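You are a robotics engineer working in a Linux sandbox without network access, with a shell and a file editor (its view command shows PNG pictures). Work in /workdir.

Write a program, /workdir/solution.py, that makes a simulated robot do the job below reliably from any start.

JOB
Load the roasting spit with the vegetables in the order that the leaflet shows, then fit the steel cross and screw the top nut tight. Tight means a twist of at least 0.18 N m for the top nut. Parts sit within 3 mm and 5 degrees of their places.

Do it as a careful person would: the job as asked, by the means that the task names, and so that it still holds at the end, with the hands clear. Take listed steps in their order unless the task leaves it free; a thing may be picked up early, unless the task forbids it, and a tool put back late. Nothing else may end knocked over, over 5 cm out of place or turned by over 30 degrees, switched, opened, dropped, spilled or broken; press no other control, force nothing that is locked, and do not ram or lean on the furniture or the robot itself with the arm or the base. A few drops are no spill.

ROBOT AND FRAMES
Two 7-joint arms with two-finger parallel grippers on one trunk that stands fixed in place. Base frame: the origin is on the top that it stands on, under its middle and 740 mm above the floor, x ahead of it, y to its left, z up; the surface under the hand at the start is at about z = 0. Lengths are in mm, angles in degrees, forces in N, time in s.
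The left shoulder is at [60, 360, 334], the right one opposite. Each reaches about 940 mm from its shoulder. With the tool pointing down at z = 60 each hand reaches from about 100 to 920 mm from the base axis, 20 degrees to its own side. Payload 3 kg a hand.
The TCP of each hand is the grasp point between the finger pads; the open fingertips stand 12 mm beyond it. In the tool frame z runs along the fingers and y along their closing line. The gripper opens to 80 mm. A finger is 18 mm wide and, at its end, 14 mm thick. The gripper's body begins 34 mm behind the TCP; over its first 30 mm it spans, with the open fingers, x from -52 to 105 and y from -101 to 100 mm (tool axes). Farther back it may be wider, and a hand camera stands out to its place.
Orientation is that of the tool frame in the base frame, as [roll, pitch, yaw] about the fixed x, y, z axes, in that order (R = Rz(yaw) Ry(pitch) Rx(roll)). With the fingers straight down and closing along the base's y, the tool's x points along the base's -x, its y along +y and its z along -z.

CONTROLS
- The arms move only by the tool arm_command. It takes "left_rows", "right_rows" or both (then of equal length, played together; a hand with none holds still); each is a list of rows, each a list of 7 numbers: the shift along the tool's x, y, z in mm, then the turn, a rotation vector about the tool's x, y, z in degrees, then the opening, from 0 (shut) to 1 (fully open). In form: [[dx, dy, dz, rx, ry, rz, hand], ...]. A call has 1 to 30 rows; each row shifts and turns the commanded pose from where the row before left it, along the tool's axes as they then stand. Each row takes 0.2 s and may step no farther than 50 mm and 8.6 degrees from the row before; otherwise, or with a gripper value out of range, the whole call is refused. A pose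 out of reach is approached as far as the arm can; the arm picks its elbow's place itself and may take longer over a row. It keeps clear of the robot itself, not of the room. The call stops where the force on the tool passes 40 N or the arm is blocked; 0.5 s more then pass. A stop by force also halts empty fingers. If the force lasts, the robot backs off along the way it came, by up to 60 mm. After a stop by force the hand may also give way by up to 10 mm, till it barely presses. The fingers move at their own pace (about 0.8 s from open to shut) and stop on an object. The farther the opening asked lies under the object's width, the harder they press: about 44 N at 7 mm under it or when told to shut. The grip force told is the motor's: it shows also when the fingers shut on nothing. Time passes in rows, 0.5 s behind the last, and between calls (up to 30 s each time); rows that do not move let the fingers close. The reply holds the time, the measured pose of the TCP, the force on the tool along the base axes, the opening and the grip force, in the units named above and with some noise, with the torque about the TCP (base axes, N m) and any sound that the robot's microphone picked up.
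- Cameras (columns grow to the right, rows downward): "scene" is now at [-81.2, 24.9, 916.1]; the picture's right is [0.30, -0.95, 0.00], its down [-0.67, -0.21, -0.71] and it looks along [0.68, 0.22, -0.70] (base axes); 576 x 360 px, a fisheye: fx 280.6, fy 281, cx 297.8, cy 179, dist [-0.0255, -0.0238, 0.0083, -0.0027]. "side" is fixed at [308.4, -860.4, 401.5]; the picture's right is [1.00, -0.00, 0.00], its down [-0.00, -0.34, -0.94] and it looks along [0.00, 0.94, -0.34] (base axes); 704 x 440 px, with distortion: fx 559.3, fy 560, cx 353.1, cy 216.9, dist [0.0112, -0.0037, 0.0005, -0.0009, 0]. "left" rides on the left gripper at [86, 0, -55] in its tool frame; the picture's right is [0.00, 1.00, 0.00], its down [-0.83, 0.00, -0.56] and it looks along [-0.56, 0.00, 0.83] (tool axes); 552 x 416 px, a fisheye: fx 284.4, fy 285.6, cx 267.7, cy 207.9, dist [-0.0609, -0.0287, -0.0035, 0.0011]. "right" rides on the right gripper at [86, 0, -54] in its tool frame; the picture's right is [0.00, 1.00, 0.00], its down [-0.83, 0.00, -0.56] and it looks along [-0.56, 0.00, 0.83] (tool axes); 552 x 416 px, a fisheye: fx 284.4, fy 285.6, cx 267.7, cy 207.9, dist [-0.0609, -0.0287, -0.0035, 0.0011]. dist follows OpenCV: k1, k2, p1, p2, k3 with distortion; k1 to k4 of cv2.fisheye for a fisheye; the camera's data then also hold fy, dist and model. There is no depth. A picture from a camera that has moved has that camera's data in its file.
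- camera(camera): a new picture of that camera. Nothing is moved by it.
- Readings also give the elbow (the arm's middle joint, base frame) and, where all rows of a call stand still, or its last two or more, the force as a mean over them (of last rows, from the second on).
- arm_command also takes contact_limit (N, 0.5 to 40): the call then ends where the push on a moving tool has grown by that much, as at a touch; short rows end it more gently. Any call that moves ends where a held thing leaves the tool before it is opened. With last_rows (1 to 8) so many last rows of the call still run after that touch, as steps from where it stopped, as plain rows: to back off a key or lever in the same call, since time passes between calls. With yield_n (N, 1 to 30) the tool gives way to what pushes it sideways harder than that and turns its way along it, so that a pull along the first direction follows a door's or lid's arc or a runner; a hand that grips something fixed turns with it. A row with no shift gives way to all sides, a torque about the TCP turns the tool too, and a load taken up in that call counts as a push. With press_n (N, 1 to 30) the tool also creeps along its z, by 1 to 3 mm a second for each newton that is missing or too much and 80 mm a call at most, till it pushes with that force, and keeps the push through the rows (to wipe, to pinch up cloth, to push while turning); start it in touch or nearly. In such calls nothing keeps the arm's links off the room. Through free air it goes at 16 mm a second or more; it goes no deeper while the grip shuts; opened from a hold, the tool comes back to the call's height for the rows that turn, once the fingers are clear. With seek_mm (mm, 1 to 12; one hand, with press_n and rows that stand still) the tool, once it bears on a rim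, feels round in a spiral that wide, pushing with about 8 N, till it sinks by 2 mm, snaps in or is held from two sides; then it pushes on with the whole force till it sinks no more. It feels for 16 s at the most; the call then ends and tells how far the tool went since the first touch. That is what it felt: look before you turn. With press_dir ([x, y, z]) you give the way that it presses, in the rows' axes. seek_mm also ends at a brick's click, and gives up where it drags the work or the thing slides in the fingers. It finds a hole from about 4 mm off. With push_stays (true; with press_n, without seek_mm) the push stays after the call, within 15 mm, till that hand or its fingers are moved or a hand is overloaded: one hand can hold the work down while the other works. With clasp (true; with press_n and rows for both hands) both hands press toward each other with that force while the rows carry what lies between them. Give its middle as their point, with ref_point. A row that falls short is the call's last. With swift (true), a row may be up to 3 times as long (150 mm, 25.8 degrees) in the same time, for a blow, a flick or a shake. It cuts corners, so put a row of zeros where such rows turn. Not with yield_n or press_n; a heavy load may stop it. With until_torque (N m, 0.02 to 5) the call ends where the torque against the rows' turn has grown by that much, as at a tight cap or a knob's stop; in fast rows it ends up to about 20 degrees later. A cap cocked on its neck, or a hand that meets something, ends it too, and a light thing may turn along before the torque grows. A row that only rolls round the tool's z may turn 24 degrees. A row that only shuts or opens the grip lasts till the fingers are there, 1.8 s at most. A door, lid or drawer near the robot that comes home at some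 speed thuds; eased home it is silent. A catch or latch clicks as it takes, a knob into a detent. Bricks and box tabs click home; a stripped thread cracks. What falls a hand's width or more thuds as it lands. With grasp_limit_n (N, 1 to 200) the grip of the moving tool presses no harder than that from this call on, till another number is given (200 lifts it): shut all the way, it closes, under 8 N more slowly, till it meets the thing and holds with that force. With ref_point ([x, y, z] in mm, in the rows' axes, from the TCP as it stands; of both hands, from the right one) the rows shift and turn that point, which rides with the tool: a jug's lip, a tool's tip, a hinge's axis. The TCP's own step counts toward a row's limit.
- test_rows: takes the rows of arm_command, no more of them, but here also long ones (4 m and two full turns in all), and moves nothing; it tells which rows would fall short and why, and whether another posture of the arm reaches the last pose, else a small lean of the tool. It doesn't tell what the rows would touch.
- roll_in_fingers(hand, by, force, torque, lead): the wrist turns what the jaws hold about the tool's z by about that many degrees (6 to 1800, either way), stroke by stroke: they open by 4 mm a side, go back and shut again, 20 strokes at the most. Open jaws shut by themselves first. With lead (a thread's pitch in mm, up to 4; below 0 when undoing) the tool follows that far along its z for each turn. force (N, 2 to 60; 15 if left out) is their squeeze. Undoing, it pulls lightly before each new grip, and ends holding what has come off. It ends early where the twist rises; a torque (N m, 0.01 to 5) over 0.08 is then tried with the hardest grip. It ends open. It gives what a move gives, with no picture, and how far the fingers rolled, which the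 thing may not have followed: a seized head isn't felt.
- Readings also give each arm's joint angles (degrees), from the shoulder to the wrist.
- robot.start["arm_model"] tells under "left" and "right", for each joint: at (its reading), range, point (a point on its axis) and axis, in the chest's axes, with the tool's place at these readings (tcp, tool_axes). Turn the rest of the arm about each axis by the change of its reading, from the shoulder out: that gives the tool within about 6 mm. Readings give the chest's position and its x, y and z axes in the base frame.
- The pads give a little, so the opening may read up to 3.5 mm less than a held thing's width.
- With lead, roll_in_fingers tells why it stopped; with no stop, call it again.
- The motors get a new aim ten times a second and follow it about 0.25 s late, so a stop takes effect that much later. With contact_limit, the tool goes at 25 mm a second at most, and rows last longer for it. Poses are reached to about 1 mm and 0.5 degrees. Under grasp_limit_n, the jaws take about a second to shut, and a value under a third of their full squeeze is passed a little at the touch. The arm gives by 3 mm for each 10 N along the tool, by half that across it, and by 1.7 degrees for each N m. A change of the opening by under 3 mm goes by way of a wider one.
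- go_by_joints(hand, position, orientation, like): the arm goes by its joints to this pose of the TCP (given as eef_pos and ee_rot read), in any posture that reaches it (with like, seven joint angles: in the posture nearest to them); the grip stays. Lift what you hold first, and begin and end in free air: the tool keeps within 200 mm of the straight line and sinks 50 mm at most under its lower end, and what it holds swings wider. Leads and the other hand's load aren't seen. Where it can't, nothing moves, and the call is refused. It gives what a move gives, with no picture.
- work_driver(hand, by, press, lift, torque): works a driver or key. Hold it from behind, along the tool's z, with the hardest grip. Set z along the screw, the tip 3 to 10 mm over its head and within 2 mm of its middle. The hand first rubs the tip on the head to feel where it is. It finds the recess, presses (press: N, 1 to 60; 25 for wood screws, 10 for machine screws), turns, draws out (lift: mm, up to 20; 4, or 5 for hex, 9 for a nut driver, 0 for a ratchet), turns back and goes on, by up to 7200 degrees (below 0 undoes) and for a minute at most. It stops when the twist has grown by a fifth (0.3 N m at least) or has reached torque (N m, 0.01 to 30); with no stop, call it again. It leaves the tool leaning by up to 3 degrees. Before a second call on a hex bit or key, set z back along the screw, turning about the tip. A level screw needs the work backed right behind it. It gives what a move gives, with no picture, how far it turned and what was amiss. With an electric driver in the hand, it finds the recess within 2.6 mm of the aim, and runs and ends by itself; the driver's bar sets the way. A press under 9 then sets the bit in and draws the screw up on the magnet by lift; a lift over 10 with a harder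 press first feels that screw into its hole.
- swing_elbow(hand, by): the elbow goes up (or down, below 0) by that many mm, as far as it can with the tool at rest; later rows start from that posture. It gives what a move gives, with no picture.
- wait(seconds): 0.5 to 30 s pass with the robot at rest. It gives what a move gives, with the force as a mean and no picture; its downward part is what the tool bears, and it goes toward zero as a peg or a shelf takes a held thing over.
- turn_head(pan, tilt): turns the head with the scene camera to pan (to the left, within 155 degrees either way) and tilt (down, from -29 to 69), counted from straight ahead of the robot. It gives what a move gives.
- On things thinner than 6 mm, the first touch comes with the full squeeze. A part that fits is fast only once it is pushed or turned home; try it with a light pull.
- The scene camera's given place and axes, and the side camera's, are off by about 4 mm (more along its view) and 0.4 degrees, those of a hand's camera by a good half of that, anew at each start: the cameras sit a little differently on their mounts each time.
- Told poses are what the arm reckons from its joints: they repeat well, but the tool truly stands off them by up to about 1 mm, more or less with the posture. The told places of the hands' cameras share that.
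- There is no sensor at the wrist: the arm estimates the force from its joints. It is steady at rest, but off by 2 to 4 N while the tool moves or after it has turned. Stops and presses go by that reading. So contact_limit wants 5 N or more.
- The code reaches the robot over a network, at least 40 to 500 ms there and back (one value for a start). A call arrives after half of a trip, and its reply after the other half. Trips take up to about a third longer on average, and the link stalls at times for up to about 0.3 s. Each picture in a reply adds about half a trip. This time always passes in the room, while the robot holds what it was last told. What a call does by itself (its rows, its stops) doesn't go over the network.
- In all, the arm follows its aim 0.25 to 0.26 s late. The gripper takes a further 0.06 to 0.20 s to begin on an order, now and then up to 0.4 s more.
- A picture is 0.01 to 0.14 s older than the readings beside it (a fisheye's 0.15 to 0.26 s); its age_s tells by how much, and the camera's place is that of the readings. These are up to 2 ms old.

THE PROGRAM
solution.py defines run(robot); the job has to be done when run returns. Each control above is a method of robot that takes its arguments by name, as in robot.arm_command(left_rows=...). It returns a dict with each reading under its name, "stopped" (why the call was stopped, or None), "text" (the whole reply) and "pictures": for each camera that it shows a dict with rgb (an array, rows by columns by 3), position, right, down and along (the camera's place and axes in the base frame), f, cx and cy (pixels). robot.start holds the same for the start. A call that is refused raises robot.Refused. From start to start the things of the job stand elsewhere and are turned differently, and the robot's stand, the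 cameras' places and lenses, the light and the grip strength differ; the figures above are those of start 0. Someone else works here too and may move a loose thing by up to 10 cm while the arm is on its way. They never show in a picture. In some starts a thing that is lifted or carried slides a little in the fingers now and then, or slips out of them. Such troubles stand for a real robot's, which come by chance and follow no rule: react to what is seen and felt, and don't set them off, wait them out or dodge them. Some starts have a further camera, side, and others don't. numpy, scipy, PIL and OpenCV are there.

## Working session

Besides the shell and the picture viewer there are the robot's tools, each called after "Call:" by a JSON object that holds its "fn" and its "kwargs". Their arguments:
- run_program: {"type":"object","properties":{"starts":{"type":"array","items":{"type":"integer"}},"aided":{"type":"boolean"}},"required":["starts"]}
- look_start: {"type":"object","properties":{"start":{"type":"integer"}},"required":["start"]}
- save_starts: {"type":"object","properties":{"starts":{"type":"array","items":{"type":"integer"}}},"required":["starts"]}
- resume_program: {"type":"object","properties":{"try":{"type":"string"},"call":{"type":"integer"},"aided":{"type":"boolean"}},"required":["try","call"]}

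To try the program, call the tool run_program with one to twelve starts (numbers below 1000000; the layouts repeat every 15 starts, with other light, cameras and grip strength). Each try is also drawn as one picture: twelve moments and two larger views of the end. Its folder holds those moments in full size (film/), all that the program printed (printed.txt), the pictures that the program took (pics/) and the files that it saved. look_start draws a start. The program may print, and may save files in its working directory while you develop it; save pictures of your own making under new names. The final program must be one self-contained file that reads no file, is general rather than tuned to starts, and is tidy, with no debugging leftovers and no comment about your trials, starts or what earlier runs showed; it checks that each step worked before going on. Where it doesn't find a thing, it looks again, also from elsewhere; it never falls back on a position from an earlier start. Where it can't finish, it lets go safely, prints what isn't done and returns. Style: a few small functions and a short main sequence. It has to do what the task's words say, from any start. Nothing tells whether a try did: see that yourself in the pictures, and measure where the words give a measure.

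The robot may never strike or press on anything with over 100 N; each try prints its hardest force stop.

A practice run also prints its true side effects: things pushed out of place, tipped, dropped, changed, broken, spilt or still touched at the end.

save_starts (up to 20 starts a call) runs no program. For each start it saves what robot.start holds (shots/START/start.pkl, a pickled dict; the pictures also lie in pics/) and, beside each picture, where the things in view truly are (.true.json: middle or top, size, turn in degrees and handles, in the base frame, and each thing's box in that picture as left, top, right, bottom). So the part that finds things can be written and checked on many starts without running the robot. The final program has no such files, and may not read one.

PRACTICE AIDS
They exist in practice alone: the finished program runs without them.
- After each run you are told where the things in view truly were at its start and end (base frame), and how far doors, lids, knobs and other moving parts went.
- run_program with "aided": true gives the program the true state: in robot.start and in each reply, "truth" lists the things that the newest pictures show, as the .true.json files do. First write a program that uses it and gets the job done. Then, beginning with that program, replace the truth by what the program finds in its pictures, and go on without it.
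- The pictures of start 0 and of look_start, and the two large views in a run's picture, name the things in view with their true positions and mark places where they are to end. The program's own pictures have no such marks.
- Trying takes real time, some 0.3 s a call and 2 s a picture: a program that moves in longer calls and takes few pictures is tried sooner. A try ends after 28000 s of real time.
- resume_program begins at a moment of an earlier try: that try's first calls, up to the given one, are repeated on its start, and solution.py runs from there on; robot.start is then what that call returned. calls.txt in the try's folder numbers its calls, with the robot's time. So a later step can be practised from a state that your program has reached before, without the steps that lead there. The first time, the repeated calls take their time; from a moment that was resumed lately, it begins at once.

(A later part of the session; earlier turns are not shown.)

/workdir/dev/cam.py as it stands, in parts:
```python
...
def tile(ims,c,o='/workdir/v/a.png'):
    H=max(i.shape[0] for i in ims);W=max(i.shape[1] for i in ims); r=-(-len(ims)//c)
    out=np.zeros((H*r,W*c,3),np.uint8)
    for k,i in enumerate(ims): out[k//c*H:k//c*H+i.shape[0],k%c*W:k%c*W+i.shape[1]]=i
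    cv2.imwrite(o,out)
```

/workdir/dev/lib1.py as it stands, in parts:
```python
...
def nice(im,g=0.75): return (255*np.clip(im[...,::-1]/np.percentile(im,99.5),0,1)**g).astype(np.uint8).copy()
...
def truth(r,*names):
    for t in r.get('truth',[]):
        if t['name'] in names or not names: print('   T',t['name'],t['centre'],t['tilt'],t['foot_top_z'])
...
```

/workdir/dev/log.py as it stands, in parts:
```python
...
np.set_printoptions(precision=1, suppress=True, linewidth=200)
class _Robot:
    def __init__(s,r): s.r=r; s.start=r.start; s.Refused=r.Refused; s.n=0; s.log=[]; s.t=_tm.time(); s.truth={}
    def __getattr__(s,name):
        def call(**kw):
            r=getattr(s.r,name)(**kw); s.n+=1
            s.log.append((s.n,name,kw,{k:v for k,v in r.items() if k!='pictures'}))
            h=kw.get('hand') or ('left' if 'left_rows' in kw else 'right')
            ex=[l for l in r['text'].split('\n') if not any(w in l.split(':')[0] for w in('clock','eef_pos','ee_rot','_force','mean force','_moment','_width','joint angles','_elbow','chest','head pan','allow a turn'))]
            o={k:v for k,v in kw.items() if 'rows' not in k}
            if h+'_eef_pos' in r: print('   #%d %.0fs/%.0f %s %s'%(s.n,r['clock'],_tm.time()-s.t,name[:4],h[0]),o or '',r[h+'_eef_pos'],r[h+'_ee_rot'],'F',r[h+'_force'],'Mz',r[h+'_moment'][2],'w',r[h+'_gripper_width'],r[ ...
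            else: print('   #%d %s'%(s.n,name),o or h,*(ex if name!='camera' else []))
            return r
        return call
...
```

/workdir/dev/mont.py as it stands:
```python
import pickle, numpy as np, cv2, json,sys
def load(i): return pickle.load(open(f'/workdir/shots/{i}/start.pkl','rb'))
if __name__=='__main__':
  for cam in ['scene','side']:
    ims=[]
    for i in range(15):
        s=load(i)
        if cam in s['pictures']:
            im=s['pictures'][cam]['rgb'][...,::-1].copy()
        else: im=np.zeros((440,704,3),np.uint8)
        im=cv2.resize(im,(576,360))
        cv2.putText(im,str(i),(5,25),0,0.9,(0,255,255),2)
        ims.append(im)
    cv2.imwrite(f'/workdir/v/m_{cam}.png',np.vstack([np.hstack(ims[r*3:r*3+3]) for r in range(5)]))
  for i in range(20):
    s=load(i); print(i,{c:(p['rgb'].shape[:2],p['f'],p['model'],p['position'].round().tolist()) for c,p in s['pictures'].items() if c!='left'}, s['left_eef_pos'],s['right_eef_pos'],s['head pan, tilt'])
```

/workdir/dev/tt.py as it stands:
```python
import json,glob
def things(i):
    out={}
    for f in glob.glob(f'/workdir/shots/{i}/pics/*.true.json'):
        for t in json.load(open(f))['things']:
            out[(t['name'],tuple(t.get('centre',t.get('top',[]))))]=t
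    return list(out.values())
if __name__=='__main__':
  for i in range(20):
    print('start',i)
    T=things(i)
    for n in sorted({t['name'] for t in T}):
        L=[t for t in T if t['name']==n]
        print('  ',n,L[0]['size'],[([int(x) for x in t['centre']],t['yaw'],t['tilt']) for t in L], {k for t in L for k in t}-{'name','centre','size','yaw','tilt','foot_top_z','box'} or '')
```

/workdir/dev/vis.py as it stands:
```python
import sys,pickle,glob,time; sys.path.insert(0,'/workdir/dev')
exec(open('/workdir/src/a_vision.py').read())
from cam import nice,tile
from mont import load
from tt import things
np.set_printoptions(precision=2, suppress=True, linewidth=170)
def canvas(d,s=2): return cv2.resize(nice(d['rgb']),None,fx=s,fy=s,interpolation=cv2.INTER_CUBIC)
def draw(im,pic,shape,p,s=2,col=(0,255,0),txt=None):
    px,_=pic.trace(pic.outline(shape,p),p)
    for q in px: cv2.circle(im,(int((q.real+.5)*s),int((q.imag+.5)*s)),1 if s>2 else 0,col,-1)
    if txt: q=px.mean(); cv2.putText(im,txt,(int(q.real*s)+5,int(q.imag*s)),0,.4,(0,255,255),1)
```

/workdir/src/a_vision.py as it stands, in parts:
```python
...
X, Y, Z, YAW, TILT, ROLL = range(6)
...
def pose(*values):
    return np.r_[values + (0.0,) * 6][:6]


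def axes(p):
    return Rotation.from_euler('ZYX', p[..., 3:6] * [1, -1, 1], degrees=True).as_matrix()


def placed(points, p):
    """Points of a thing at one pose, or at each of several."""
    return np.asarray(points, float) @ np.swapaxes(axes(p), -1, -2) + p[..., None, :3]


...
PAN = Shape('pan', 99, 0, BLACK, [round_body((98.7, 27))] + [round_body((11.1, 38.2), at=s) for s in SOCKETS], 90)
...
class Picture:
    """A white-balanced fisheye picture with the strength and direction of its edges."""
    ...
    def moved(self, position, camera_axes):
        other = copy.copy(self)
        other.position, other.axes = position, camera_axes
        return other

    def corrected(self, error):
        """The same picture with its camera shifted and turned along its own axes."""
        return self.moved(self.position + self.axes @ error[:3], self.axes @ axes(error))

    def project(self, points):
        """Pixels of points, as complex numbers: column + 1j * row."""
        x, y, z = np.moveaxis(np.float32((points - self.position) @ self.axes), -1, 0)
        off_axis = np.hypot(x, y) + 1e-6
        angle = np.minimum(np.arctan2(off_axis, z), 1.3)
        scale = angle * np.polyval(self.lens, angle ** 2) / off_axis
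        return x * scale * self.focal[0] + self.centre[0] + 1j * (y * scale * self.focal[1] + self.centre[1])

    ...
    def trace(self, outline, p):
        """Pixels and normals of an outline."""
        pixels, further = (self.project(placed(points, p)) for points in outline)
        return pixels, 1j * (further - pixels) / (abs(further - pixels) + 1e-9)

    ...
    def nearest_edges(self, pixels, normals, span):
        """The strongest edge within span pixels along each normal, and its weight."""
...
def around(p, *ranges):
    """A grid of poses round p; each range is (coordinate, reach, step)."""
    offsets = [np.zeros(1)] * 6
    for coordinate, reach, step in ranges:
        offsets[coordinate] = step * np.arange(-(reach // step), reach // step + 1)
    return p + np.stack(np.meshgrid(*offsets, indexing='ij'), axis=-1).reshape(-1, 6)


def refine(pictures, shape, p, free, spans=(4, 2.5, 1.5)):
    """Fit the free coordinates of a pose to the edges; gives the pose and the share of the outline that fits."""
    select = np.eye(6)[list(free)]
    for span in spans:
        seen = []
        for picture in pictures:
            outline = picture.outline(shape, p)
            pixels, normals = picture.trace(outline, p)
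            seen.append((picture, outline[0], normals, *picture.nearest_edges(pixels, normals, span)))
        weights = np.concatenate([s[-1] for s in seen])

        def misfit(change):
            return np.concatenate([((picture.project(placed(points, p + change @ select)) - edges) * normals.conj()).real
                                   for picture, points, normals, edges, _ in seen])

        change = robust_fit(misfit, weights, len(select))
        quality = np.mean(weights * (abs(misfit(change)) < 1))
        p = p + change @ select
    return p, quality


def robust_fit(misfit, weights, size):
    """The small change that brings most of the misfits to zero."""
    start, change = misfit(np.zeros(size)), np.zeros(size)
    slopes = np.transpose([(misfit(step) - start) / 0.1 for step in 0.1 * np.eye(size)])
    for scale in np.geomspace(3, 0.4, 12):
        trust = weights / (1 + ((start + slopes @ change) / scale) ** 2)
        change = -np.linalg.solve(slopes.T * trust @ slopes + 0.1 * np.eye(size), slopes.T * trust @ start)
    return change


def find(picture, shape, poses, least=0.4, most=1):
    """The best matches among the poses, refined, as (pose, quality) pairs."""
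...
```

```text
   #13 23s/35 arm_ r  [294.7, 256.0, 224.5] [179.4, -35.0, -110.6] F [-1.6, 0.3, -1.6] Mz 0.18 w 79.9 0.1 q [60, 61, 23, 39, -17, 117, 6]
   #14 camera {'camera': 'right'}
   #15 27s/42 arm_ r  [341.1, 138.9, 225.1] [-179.8, 5.3, -31.2] F [-3.2, 1.7, -1.4] Mz 0.14 w 79.9 0.1 q [17, 16, 44, 121, -8, 48, -84]
   #16 camera {'camera': 'right'}
   #17 30s/48 arm_ r  [280.6, 198.6, 225.3] [179.7, -10.0, 49.2] F [-4.2, 0.6, -2.7] Mz 0.09 w 79.9 0.1 q [18, 21, 53, 120, -31, 41, -139]
   #18 camera {'camera': 'right'}

start 11: the program ran to its end; ended at 29 s after 18 calls; force stops 0; side effects: none; picture: runs/008_start11/film.png
truly, at the start (base frame, mm): spit pan middle [320.0, -4.0, 88.0], turned -88.0 degrees; post sleeve middle [430.0, -340.0, 101.0], turned -87.0 degrees; skewer middle [422.0, -175.0, 81.0], turned -87.0 degrees; new potato middle [263.0, 180.0, 27.0], turned -79.0 degrees; carrot chunk middle [336.0, 191.0, 22.0], turned -79.0 degrees; red onion middle [410.0, 202.0, 25.0], turned -79.0 degrees; skewer middle [425.0, -215.0, 81.0], turned -87.0 degrees; red onion middle [390.0, 275.0, 25.0], turned 1.0 degrees; carrot chunk middle [317.0, 265.0, 22.0], turned 1.0 degrees; new potato middle [243.0, 254.0, 27.0], turned 1.0 degrees; skewer middle [427.0, -255.0, 81.0], turned -87.0 degrees; new potato middle [235.0, 330.0, 27.0], turned 81.0 degrees; carrot chunk middle [308.0, 341.0, 22.0], turned 81.0 degrees; red onion middle [382.0, 351.0, 25.0], turned 81.0 degrees; skewer middle [429.0, -295.0, 81.0], turned -87.0 degrees; red onion middle [362.0, 425.0, 25.0], turned 161.0 degrees
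truly, at the end (base frame, mm): spit pan middle [320.0, -4.0, 88.0], turned -88.0 degrees; post sleeve middle [430.0, -340.0, 101.0], turned -87.0 degrees; skewer middle [422.0, -175.0, 81.0], turned -87.0 degrees; new potato middle [263.0, 180.0, 27.0], turned -79.0 degrees; carrot chunk middle [336.0, 191.0, 22.0], turned -79.0 degrees; red onion middle [410.0, 202.0, 25.0], turned -79.0 degrees; skewer middle [425.0, -215.0, 81.0], turned -87.0 degrees; red onion middle [390.0, 275.0, 25.0], turned 1.0 degrees; carrot chunk middle [317.0, 265.0, 22.0], turned 1.0 degrees; new potato middle [243.0, 254.0, 27.0], turned 1.0 degrees; skewer middle [427.0, -255.0, 81.0], turned -87.0 degrees; new potato middle [235.0, 330.0, 27.0], turned 81.0 degrees; carrot chunk middle [308.0, 341.0, 22.0], turned 81.0 degrees; red onion middle [382.0, 351.0, 25.0], turned 81.0 degrees; skewer middle [429.0, -295.0, 81.0], turned -87.0 degrees; red onion middle [362.0, 425.0, 25.0], turned 161.0 degrees
   #1 2s/2 arm_ l  [419.7, 460.0, 329.7] [-179.9, -25.0, -164.9] F [-1.2, -0.2, -1.8] Mz 0.08 w 80.0 0.1 q [7, -15, -21, 132, -4, 87, 4]
   #2 6s/6 arm_ r  [419.6, -299.9, 330.3] [-179.8, -25.0, -170.1] F [0.9, 1.8, 0.6] Mz -0.25 w 80.0 0.1 q [18, -16, -8, 133, -2, 87, 2]
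   #3 7s/8 turn r {'pan': 10, 'tilt': 66} [419.6, -299.9, 330.2] [-179.8, -25.0, -170.1] F [0.8, 1.3, 0.4] Mz -0.28 w 80.0 0.0 q [18, -16, -8, 133, -2, 87, 2]
   #4 8s/9 wait r {'seconds': 0.5} [419.6, -299.9, 330.2] [-179.8, -25.0, -170.1] F [1.0, 1.2, 0.4] Mz -0.28 w 80.0 0.1 q [18, -16, -8, 133, -2, 87, 2]
   #5 camera {'camera': 'scene'}
[309.7  -6.2   0.    2.6   0.    0. ] 0.9407144527454567
   #6 11s/15 arm_ l  [349.1, 304.1, 330.3] [179.6, -24.9, -180.0] F [-0.1, 1.4, -1.0] Mz 0.02 w 80.0 0.0 q [16, -29, -7, 145, 1, 88, 11]
   #7 camera {'camera': 'left'}
   #8 15s/19 arm_ l  [380.1, 243.5, 750.4] [-179.9, 19.9, 159.7] F [-0.2, -1.1, -1.6] Mz 0.14 w 80.0 0.0 q [24, -32, -2, 91, -2, 101, 1]
   #9 16s/22 arm_ r  [350.0, -236.4, 330.2] [180.0, -25.0, -179.9] F [0.9, 1.1, -0.1] Mz -0.23 w 80.0 0.1 q [21, -26, -2, 143, 7, 87, 17]
   #10 camera {'camera': 'right'}
   #11 18s/26 arm_ r  [291.1, 1.9, 224.2] [-179.8, -10.0, 155.0] F [0.3, -0.8, 0.3] Mz -0.34 w 80.0 0.1 q [32, -10, 22, 147, 19, 47, 66]
   #12 camera {'camera': 'right'}
   #13 22s/30 arm_ r  [355.0, 57.4, 225.0] [-179.8, -34.9, -125.5] F [-0.2, -0.6, 0.7] Mz -0.12 w 80.0 0.1 q [35, 24, 22, 103, -7, 91, 6]
   #14 camera {'camera': 'right'}
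   #15 25s/36 arm_ r  [370.4, -68.0, 225.3] [179.9, 4.9, -45.1] F [0.6, -0.5, 0.9] Mz 0.29 w 80.0 0.1 q [30, -11, 12, 149, 11, 44, -101]
   #16 camera {'camera': 'right'}
   #17 29s/41 arm_ r  [326.9, 5.7, 226.4] [-180.0, -9.8, 34.8] F [1.8, -1.8, 0.3] Mz 0.47 w 80.0 0.1 q [42, -11, 13, 151, -2, 30, -159]
   #18 camera {'camera': 'right'}

start 13: the program ran to its end; ended at 28 s after 18 calls; force stops 0; side effects: none; picture: runs/008_start13/film.png
truly, at the start (base frame, mm): spit pan middle [264.0, -7.0, 88.0], turned -89.0 degrees; post sleeve middle [404.0, -377.0, 101.0], turned -104.0 degrees; skewer middle [444.0, -216.0, 81.0], turned -104.0 degrees; new potato middle [238.0, 170.0, 27.0], turned -97.0 degrees; carrot chunk middle [311.0, 158.0, 22.0], turned -97.0 degrees; red onion middle [384.0, 146.0, 25.0], turned -97.0 degrees; skewer middle [435.0, -255.0, 81.0], turned -104.0 degrees; red onion middle [388.0, 222.0, 25.0], turned -17.0 degrees; carrot chunk middle [315.0, 234.0, 22.0], turned -17.0 degrees; new potato middle [242.0, 246.0, 27.0], turned -17.0 degrees; skewer middle [426.0, -294.0, 81.0], turned -104.0 degrees; new potato middle [257.0, 321.0, 27.0], turned 63.0 degrees; carrot chunk middle [330.0, 309.0, 22.0], turned 63.0 degrees; red onion middle [403.0, 296.0, 25.0], turned 63.0 degrees; skewer middle [416.0, -333.0, 81.0], turned -104.0 degrees; red onion middle [407.0, 373.0, 25.0], turned 143.0 degrees
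truly, at the end (base frame, mm): spit pan middle [264.0, -7.0, 88.0], turned -89.0 degrees; post sleeve middle [404.0, -377.0, 101.0], turned -104.0 degrees; skewer middle [444.0, -216.0, 81.0], turned -104.0 degrees; new potato middle [238.0, 170.0, 27.0], turned -97.0 degrees; carrot chunk middle [311.0, 158.0, 22.0], turned -97.0 degrees; red onion middle [384.0, 146.0, 25.0], turned -97.0 degrees; skewer middle [435.0, -255.0, 81.0], turned -104.0 degrees; red onion middle [388.0, 222.0, 25.0], turned -17.0 degrees; carrot chunk middle [315.0, 234.0, 22.0], turned -17.0 degrees; new potato middle [242.0, 246.0, 27.0], turned -17.0 degrees; skewer middle [426.0, -294.0, 81.0], turned -104.0 degrees; new potato middle [257.0, 321.0, 27.0], turned 63.0 degrees; carrot chunk middle [330.0, 309.0, 22.0], turned 63.0 degrees; red onion middle [403.0, 296.0, 25.0], turned 63.0 degrees; skewer middle [416.0, -333.0, 81.0], turned -104.0 degrees; red onion middle [407.0, 373.0, 25.0], turned 143.0 degrees
   #1 2s/2 arm_ l  [419.8, 460.2, 330.0] [-180.0, -24.9, -164.9] F [1.2, -0.6, 0.3] Mz 0.18 w 80.0 0.1 q [-20, -14, 4, 132, 1, 87, -1]
   #2 5s/5 arm_ r  [420.1, -300.0, 330.2] [180.0, -25.0, -169.8] F [0.1, 0.1, -1.0] Mz -0.19 w 80.0 0.1 q [19, -16, -9, 133, -2, 87, 1]
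   #3 6s/8 turn r {'pan': 10, 'tilt': 66} [420.2, -299.9, 330.2] [180.0, -25.0, -169.9] F [0.1, 0.2, -0.8] Mz -0.18 w 80.0 0.0 q [19, -16, -9, 133, -2, 87, 1]
   #4 8s/9 wait r {'seconds': 0.5} [420.2, -299.9, 330.2] [180.0, -25.0, -169.9] F [0.1, 0.1, -0.9] Mz -0.19 w 80.0 0.1 q [19, -16, -9, 133, -2, 87, 1]
   #5 camera {'camera': 'scene'}
[264.6 -12.6   0.    0.6   0.    0. ] 0.9600789150243418
   #6 11s/15 arm_ l  [350.1, 295.9, 329.7] [-179.8, -25.1, 179.8] F [1.8, -2.3, 1.7] Mz 0.0 w 80.0 0.1 q [-7, -29, 15, 144, 9, 89, 2]
   #7 camera {'camera': 'left'}
   #8 14s/20 arm_ l  [380.9, 244.6, 750.1] [-179.9, 20.0, 160.3] F [0.7, -0.2, 0.7] Mz 0.16 w 80.0 0.2 q [-3, -33, 10, 91, 10, 102, -9]
   #9 16s/22 arm_ r  [350.2, -242.2, 330.3] [-179.7, -24.9, 179.9] F [-1.0, -0.5, -1.0] Mz -0.01 w 80.0 0.0 q [21, -26, -3, 143, 6, 87, 17]
   #10 camera {'camera': 'right'}
   #11 18s/27 arm_ r  [245.7, -5.3, 224.4] [-179.7, -10.0, 159.3] F [-0.5, 0.1, 0.0] Mz -0.21 w 80.0 0.1 q [35, -16, 25, 152, 23, 47, 64]
   #12 camera {'camera': 'right'}
   #13 21s/32 arm_ r  [304.1, 54.2, 225.0] [179.9, -35.4, -120.4] F [-0.2, -1.2, -0.6] Mz -0.04 w 80.0 0.1 q [38, 19, 23, 110, -5, 88, 5]
   #14 camera {'camera': 'right'}
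   #15 25s/38 arm_ r  [330.1, -68.5, 225.0] [-179.7, 5.2, -40.6] F [-0.1, -1.0, 0.1] Mz -0.24 w 80.0 0.0 q [39, -16, 7, 154, 10, 43, -102]
   #16 camera {'camera': 'right'}
   #17 28s/42 arm_ r  [280.1, 0.0, 224.8] [179.7, -10.1, 39.8] F [-0.1, -2.1, -0.1] Mz -0.02 w 80.0 0.1 q [53, -16, 7, 156, -4, 30, -157]
   #18 camera {'camera': 'right'}

start 14: the program ran to its end; ended at 27 s after 18 calls; force stops 0; side effects: none; picture: runs/008_start14/film.png
truly, at the start (base frame, mm): spit pan middle [275.0, -15.0, 88.0], turned -100.0 degrees; post sleeve middle [406.0, -389.0, 101.0], turned -87.0 degrees; skewer middle [399.0, -223.0, 81.0], turned -87.0 degrees; new potato middle [219.0, 187.0, 27.0], turned -96.0 degrees; carrot chunk middle [292.0, 176.0, 22.0], turned -96.0 degrees; red onion middle [365.0, 165.0, 25.0], turned -96.0 degrees; skewer middle [401.0, -263.0, 81.0], turned -87.0 degrees; red onion middle [367.0, 241.0, 25.0], turned -16.0 degrees; carrot chunk middle [294.0, 252.0, 22.0], turned -16.0 degrees; new potato middle [221.0, 263.0, 27.0], turned -16.0 degrees; skewer middle [403.0, -303.0, 81.0], turned -87.0 degrees; new potato middle [235.0, 338.0, 27.0], turned 64.0 degrees; carrot chunk middle [309.0, 327.0, 22.0], turned 64.0 degrees; red onion middle [382.0, 316.0, 25.0], turned 64.0 degrees; skewer middle [405.0, -343.0, 81.0], turned -87.0 degrees; red onion middle [384.0, 392.0, 25.0], turned 144.0 degrees
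truly, at the end (base frame, mm): spit pan middle [275.0, -15.0, 88.0], turned -100.0 degrees; post sleeve middle [406.0, -389.0, 101.0], turned -87.0 degrees; skewer middle [399.0, -223.0, 81.0], turned -87.0 degrees; new potato middle [219.0, 187.0, 27.0], turned -96.0 degrees; carrot chunk middle [292.0, 176.0, 22.0], turned -96.0 degrees; red onion middle [365.0, 165.0, 25.0], turned -96.0 degrees; skewer middle [401.0, -263.0, 81.0], turned -87.0 degrees; red onion middle [367.0, 241.0, 25.0], turned -16.0 degrees; carrot chunk middle [294.0, 252.0, 22.0], turned -16.0 degrees; new potato middle [221.0, 263.0, 27.0], turned -16.0 degrees; skewer middle [403.0, -303.0, 81.0], turned -87.0 degrees; new potato middle [235.0, 338.0, 27.0], turned 64.0 degrees; carrot chunk middle [309.0, 327.0, 22.0], turned 64.0 degrees; red onion middle [382.0, 316.0, 25.0], turned 64.0 degrees; skewer middle [405.0, -343.0, 81.0], turned -87.0 degrees; red onion middle [384.0, 392.0, 25.0], turned 144.0 degrees
   #1 2s/2 arm_ l  [419.6, 460.1, 329.5] [-179.8, -24.8, -165.0] F [2.2, 0.9, -0.3] Mz 0.07 w 80.0 0.1 q [-22, -14, 6, 132, 1, 87, -2]
   #2 5s/5 arm_ r  [419.9, -299.9, 330.3] [180.0, -25.1, -170.2] F [2.6, 0.5, -0.9] Mz 0.03 w 80.0 0.1 q [18, -16, -8, 133, -2, 87, 2]
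   #3 6s/7 turn r {'pan': 10, 'tilt': 66} [420.0, -299.9, 330.2] [180.0, -25.1, -170.2] F [2.6, 0.3, -0.8] Mz -0.01 w 80.0 0.0 q [18, -16, -8, 133, -2, 87, 2]
   #4 7s/8 wait r {'seconds': 0.5} [420.0, -299.9, 330.2] [180.0, -25.1, -170.2] F [2.5, 0.0, -1.0] Mz 0.01 w 80.0 0.2 q [18, -16, -8, 133, -2, 87, 2]
   #5 camera {'camera': 'scene'}
[285.8 -16.7   0.  -10.4   0.    0. ] 0.9587208498947607
   #6 10s/14 arm_ l  [349.7, 293.5, 330.9] [180.0, -25.2, 179.9] F [1.6, 0.5, 0.6] Mz -0.14 w 80.0 0.1 q [-8, -29, 16, 144, 10, 90, 2]
   #7 camera {'camera': 'left'}
   #8 13s/19 arm_ l  [382.0, 244.5, 750.8] [-179.9, 19.5, 160.3] F [-0.9, 0.8, -1.7] Mz -0.12 w 80.0 0.0 q [-4, -33, 11, 90, 11, 103, -9]
   #9 15s/22 arm_ r  [349.5, -247.1, 329.4] [180.0, -24.9, -180.0] F [3.1, -0.7, 1.0] Mz 0.01 w 80.0 0.2 q [20, -26, -3, 143, 6, 87, 16]
   #10 camera {'camera': 'right'}
   #11 17s/27 arm_ r  [266.3, -8.4, 224.4] [-180.0, -10.0, 157.1] F [2.2, -1.7, -1.7] Mz -0.04 w 80.0 0.1 q [34, -14, 24, 150, 22, 47, 64]
   #12 camera {'camera': 'right'}
   #13 20s/34 arm_ r  [329.5, 48.1, 225.4] [180.0, -34.9, -123.7] F [3.8, 0.8, -0.5] Mz -0.06 w 80.0 0.1 q [36, 20, 22, 108, -5, 89, 5]
   #14 camera {'camera': 'right'}
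   #15 24s/41 arm_ r  [349.1, -76.2, 225.4] [179.9, 4.9, -43.3] F [0.3, 0.9, 1.6] Mz 0.07 w 80.0 0.0 q [36, -15, 8, 152, 10, 43, -101]
   #16 camera {'camera': 'right'}
   #17 27s/47 arm_ r  [302.6, -4.7, 226.1] [180.0, -9.8, 36.6] F [-1.9, 1.5, -1.0] Mz 0.07 w 80.0 0.1 q [49, -14, 8, 155, -3, 30, -158]
   #18 camera {'camera': 'right'}
```

```bash
cd /workdir; ls runs; cat runs/*_start8/printed.txt
```

```text
002_start0
003_start0
004_start0
005_start0
006_start0
007_start0
008_start1
008_start11
008_start13
008_start14
008_start2
008_start3
008_start4
008_start5
008_start6
008_start7
008_start8
008_start9
   #1 2s/2 arm_ l  [420.1, 459.5, 329.9] [180.0, -25.1, -165.0] F [-0.5, -1.5, -2.3] Mz -0.01 w 79.9 0.1 q [13, -16, -27, 132, -5, 88, 5]
   #2 6s/6 arm_ r  [420.3, -300.0, 329.4] [180.0, -25.0, -169.7] F [-0.3, 0.6, -2.2] Mz 0.08 w 79.9 0.0 q [18, -16, -8, 133, -2, 87, 1]
   #3 7s/8 turn r {'pan': 10, 'tilt': 66} [420.4, -300.0, 329.4] [180.0, -25.0, -169.7] F [-0.1, 0.5, -1.5] Mz 0.06 w 79.9 0.0 q [18, -16, -8, 133, -2, 87, 1]
   #4 8s/9 wait r {'seconds': 0.5} [420.4, -300.0, 329.4] [180.0, -25.0, -169.7] F [-0.1, 0.4, -1.4] Mz 0.06 w 79.9 0.0 q [18, -16, -8, 133, -2, 87, 1]
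   #5 camera {'camera': 'scene'}
[279.4 281.    0.    6.9   0.    0. ] 0.9044382312567771
   #6 11s/16 arm_ l  [349.6, 590.9, 329.4] [179.8, -24.7, 179.9] F [0.6, -0.8, -1.0] Mz -0.06 w 79.9 0.1 q [6, -22, -34, 135, -22, 87, -18]
   #7 camera {'camera': 'left'}
   #8 16s/24 arm_ l  [379.1, 244.5, 750.4] [180.0, 20.1, 160.4] F [1.2, -1.1, -0.1] Mz -0.06 w 79.9 0.2 q [23, -32, -1, 91, -1, 101, 1]
   #9 18s/29 arm_ r  [350.9, 51.6, 330.1] [179.8, -25.0, -179.9] F [-0.1, -0.2, -1.5] Mz 0.06 w 79.9 0.1 q [35, 2, 13, 115, 18, 81, 42]
   #10 camera {'camera': 'right'}
   #11 21s/34 arm_ r  [260.8, 284.3, 226.0] [-179.9, -10.0, 171.0] F [-1.1, -0.5, -0.9] Mz 0.09 w 79.9 0.1 q [58, 30, 15, 94, 3, 59, 79]
   #12 camera {'camera': 'right'}
   #13 23s/39 arm_ r  [286.0, 322.8, 224.7] [-179.9, -24.7, -141.9] F [0.9, -0.9, -2.1] Mz 0.08 w 79.9 0.0 q [63, 68, 20, 25, -5, 109, 35] right hand out of reach, approached as far as the arm can: row 7 (row 7: the arm is stretched; short by 6.0 mm and 4.0 degrees)
Traceback (most recent call last):
  File "solution.py", line 352, in run
    try: _run(r)
         ~~~~^^^
  File "solution.py", line 326, in run
    R.move(R.view(pan,yaw,tilt)); R.look()
    ~~~~~~^^^^^^^^^^^^^^^^^^^^^^
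  File "solution.py", line 292, in move
    raise Setback(f'the {self.side} arm stopped short: {self.reply["stopped"] or "out of reach"}')
<run_path>.Setback: the right arm stopped short: out of reach
```

```bash
cd /workdir && python3 - <<'E'
s=open('dev/log.py').read()
s=s.replace("class _Robot:","""_out=[]
_print=print
def note(*a):
    if not _out: _out.append(open('log.txt','w'))
    _print(*a,file=_out[0],flush=True)
def print(*a): _print(*a); note('PRINT',*a)
class _Robot:""").replace("print('   #","note('   #")
open('dev/log.py','w').write(s)
s=open('src/a_vision.py').read()
a=s.index("def refine("); b=s.index("def robust_fit")
s=s[:a]+'''def refine(pictures, shape, p, free, spans=(4, 2.5, 1.5)):
    """Fit the free coordinates of a pose to the edges; gives the pose and the share of the outline that fits.

    Six more coordinates behind the pose stand for an error in the camera's mount."""
    select = np.eye(len(p))[list(free)]
    for span in spans:
        seen = []
        for picture in pictures:
            outline = picture.outline(shape, p)
            pixels, normals = picture.corrected(p[6:]).trace(outline, p)
            seen.append((picture, outline[0], normals, *picture.nearest_edges(pixels, normals, span)))
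        weights = np.concatenate([s[-1] for s in seen])

        def misfit(change):
            trial = p + change @ select
            return np.concatenate([((picture.corrected(trial[6:]).project(placed(points, trial)) - edges) / normals).real
                                   for picture, points, normals, edges, _ in seen])

        change = robust_fit(misfit, weights, len(select))
        quality = np.mean(weights * (abs(misfit(change)) < 1))
        p = p + change @ select
    return p, quality


'''+s[b:]
s=s.replace("1j * (further - pixels) / (abs(further - pixels) + 1e-9)","1j * np.exp(1j * np.angle(further - pixels))")
s=s.replace("self.axes @ axes(error))","self.axes @ axes(error)) if error.any() else self")
open('src/a_vision.py','w').write(s)
E
cat >> dev/vis.py <<'E'
import json,os
class Run:
    def __init__(s,d):
        s.d=d if d.startswith('/') else '/workdir/runs/'+d; s.log=pickle.load(open(s.d+'/log.pkl','rb'))
        fs=sorted([f for f in glob.glob(s.d+'/pics/*.png') if not os.path.basename(f).startswith('000_')],key=lambda f:int(os.path.basename(f).split('_')[0]))
        cams=[l for l in s.log if l[1]=='camera']; assert len(fs)==len(cams),(len(fs),len(cams))
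        s.files={l[0]:f for l,f in zip(cams,fs)}; s.truth={l[0]:l[3].get('truth',[]) for l in cams}; s.looks={l[0]:l[3] for l in s.log if l[1]=='look'}; s.ns=list(s.files)
    def data(s,n):
        d=json.load(open(s.files[n][:-4]+'.json')); d['rgb']=cv2.imread(s.files[n])[...,::-1].copy(); return d
    def pic(s,n):
        d=s.data(n); p=Picture(d); p.data=d
        if n in s.looks: p=p.moved(s.looks[n]['position'],s.looks[n]['axes']); p.hand=s.looks[n]['hand']
        return p
E
cat > dev/t2.py <<'E'
from vis import *
ims=[]
for d in sorted(glob.glob('/workdir/runs/008*')):
    r=Run(d); P=[r.pic(n) for n in r.ns[2:]]; T=[t for t in r.truth[5] if t['name']=='spit pan'][0]
    t=time.time()
    p,q=find(P[1],PAN,around(pose(*T['centre'][:2]),(X,120,3),(Y,120,3),(YAW,45,4)))[0]; t=time.time()-t
    c,q2=refine(P,PAN,np.r_[p,pose()],(0,1,2,3,6,7,8,9,10,11),(9,6,4,2.5,1.5,1.5))
    c2,q3=refine(P,PAN,np.r_[p,pose()],(0,1,3,6,7,8,9,10,11),(9,6,4,2.5,1.5,1.5))
    print(d[-7:],'%.1f %.2f %.2f %.2f'%(t,q,q2,q3),c[:4]-[*T['centre'][:2],0,T['yaw']+90],c[6:],(c2-c)[:2])
    print('       ',*[(refine([x.corrected(c[6:])],PAN,c[:6],(0,1,3))[0]-c[:6])[[0,1]] for x in P])
    np.save(d+'/cal.npy',c)
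    ims+=[nice(r.data(n)['rgb'])[::-1,::-1] for n in(7,10)]
tile(ims,4)
E
cd dev && python3 t2.py
```

```text
_start1 1.7 0.86 0.90 0.90 [ 0.17  1.05 -0.66 -0.52] [ 0.07  0.44 -0.98  0.14 -0.31 -0.19] [0.08 0.02]
        [-0.01  0.03] [-0.27  0.19] [ 0.18 -0.04] [-0.07  0.13] [ 0.11 -0.27]
start11 2.1 0.80 0.86 0.86 [-0.21 -0.76 -1.94  0.33] [-1.44 -3.51 -1.64 -0.12 -0.1  -0.34] [0.16 0.11]
        [0.01 0.15] [-0.07  0.33] [ 0.16 -0.22] [ 0.08 -0.01] [-0.28 -0.2 ]
start13 1.7 0.53 0.90 0.90 [ 0.56 -0.12 -0.9   0.07] [-2.57 -1.52 -3.97 -0.19 -0.15 -0.22] [0.11 0.05]
        [-0.02 -0.04] [-0.15  0.34] [ 0.21 -0.14] [0.06 0.1 ] [-0.15 -0.34]
start14 1.8 0.63 0.85 0.85 [ 0.37  0.45 -1.81 -0.1 ] [-1.7   1.11  7.01  0.1  -0.5  -0.36] [0.15 0.11]
        [ 0.03 -0.12] [0.05 0.25] [ 0.16 -0.17] [-0.02 -0.13] [-0.23  0.05]Traceback (most recent call last):
  File "/workdir/dev/t2.py", line 6, in <module>
    p,q=find(P[1],PAN,around(pose(*T['centre'][:2]),(X,120,3),(Y,120,3),(YAW,45,4)))[0]; t=time.time()-t
        ~~~~~~~~~~~~~~~~~~~~~~~~~~~~~~~~~~~~~~~~~~~~~~~~~~~~~~~~~~~~~~~~~~~~~~~~~~~~^^^
IndexError: list index out of range
```

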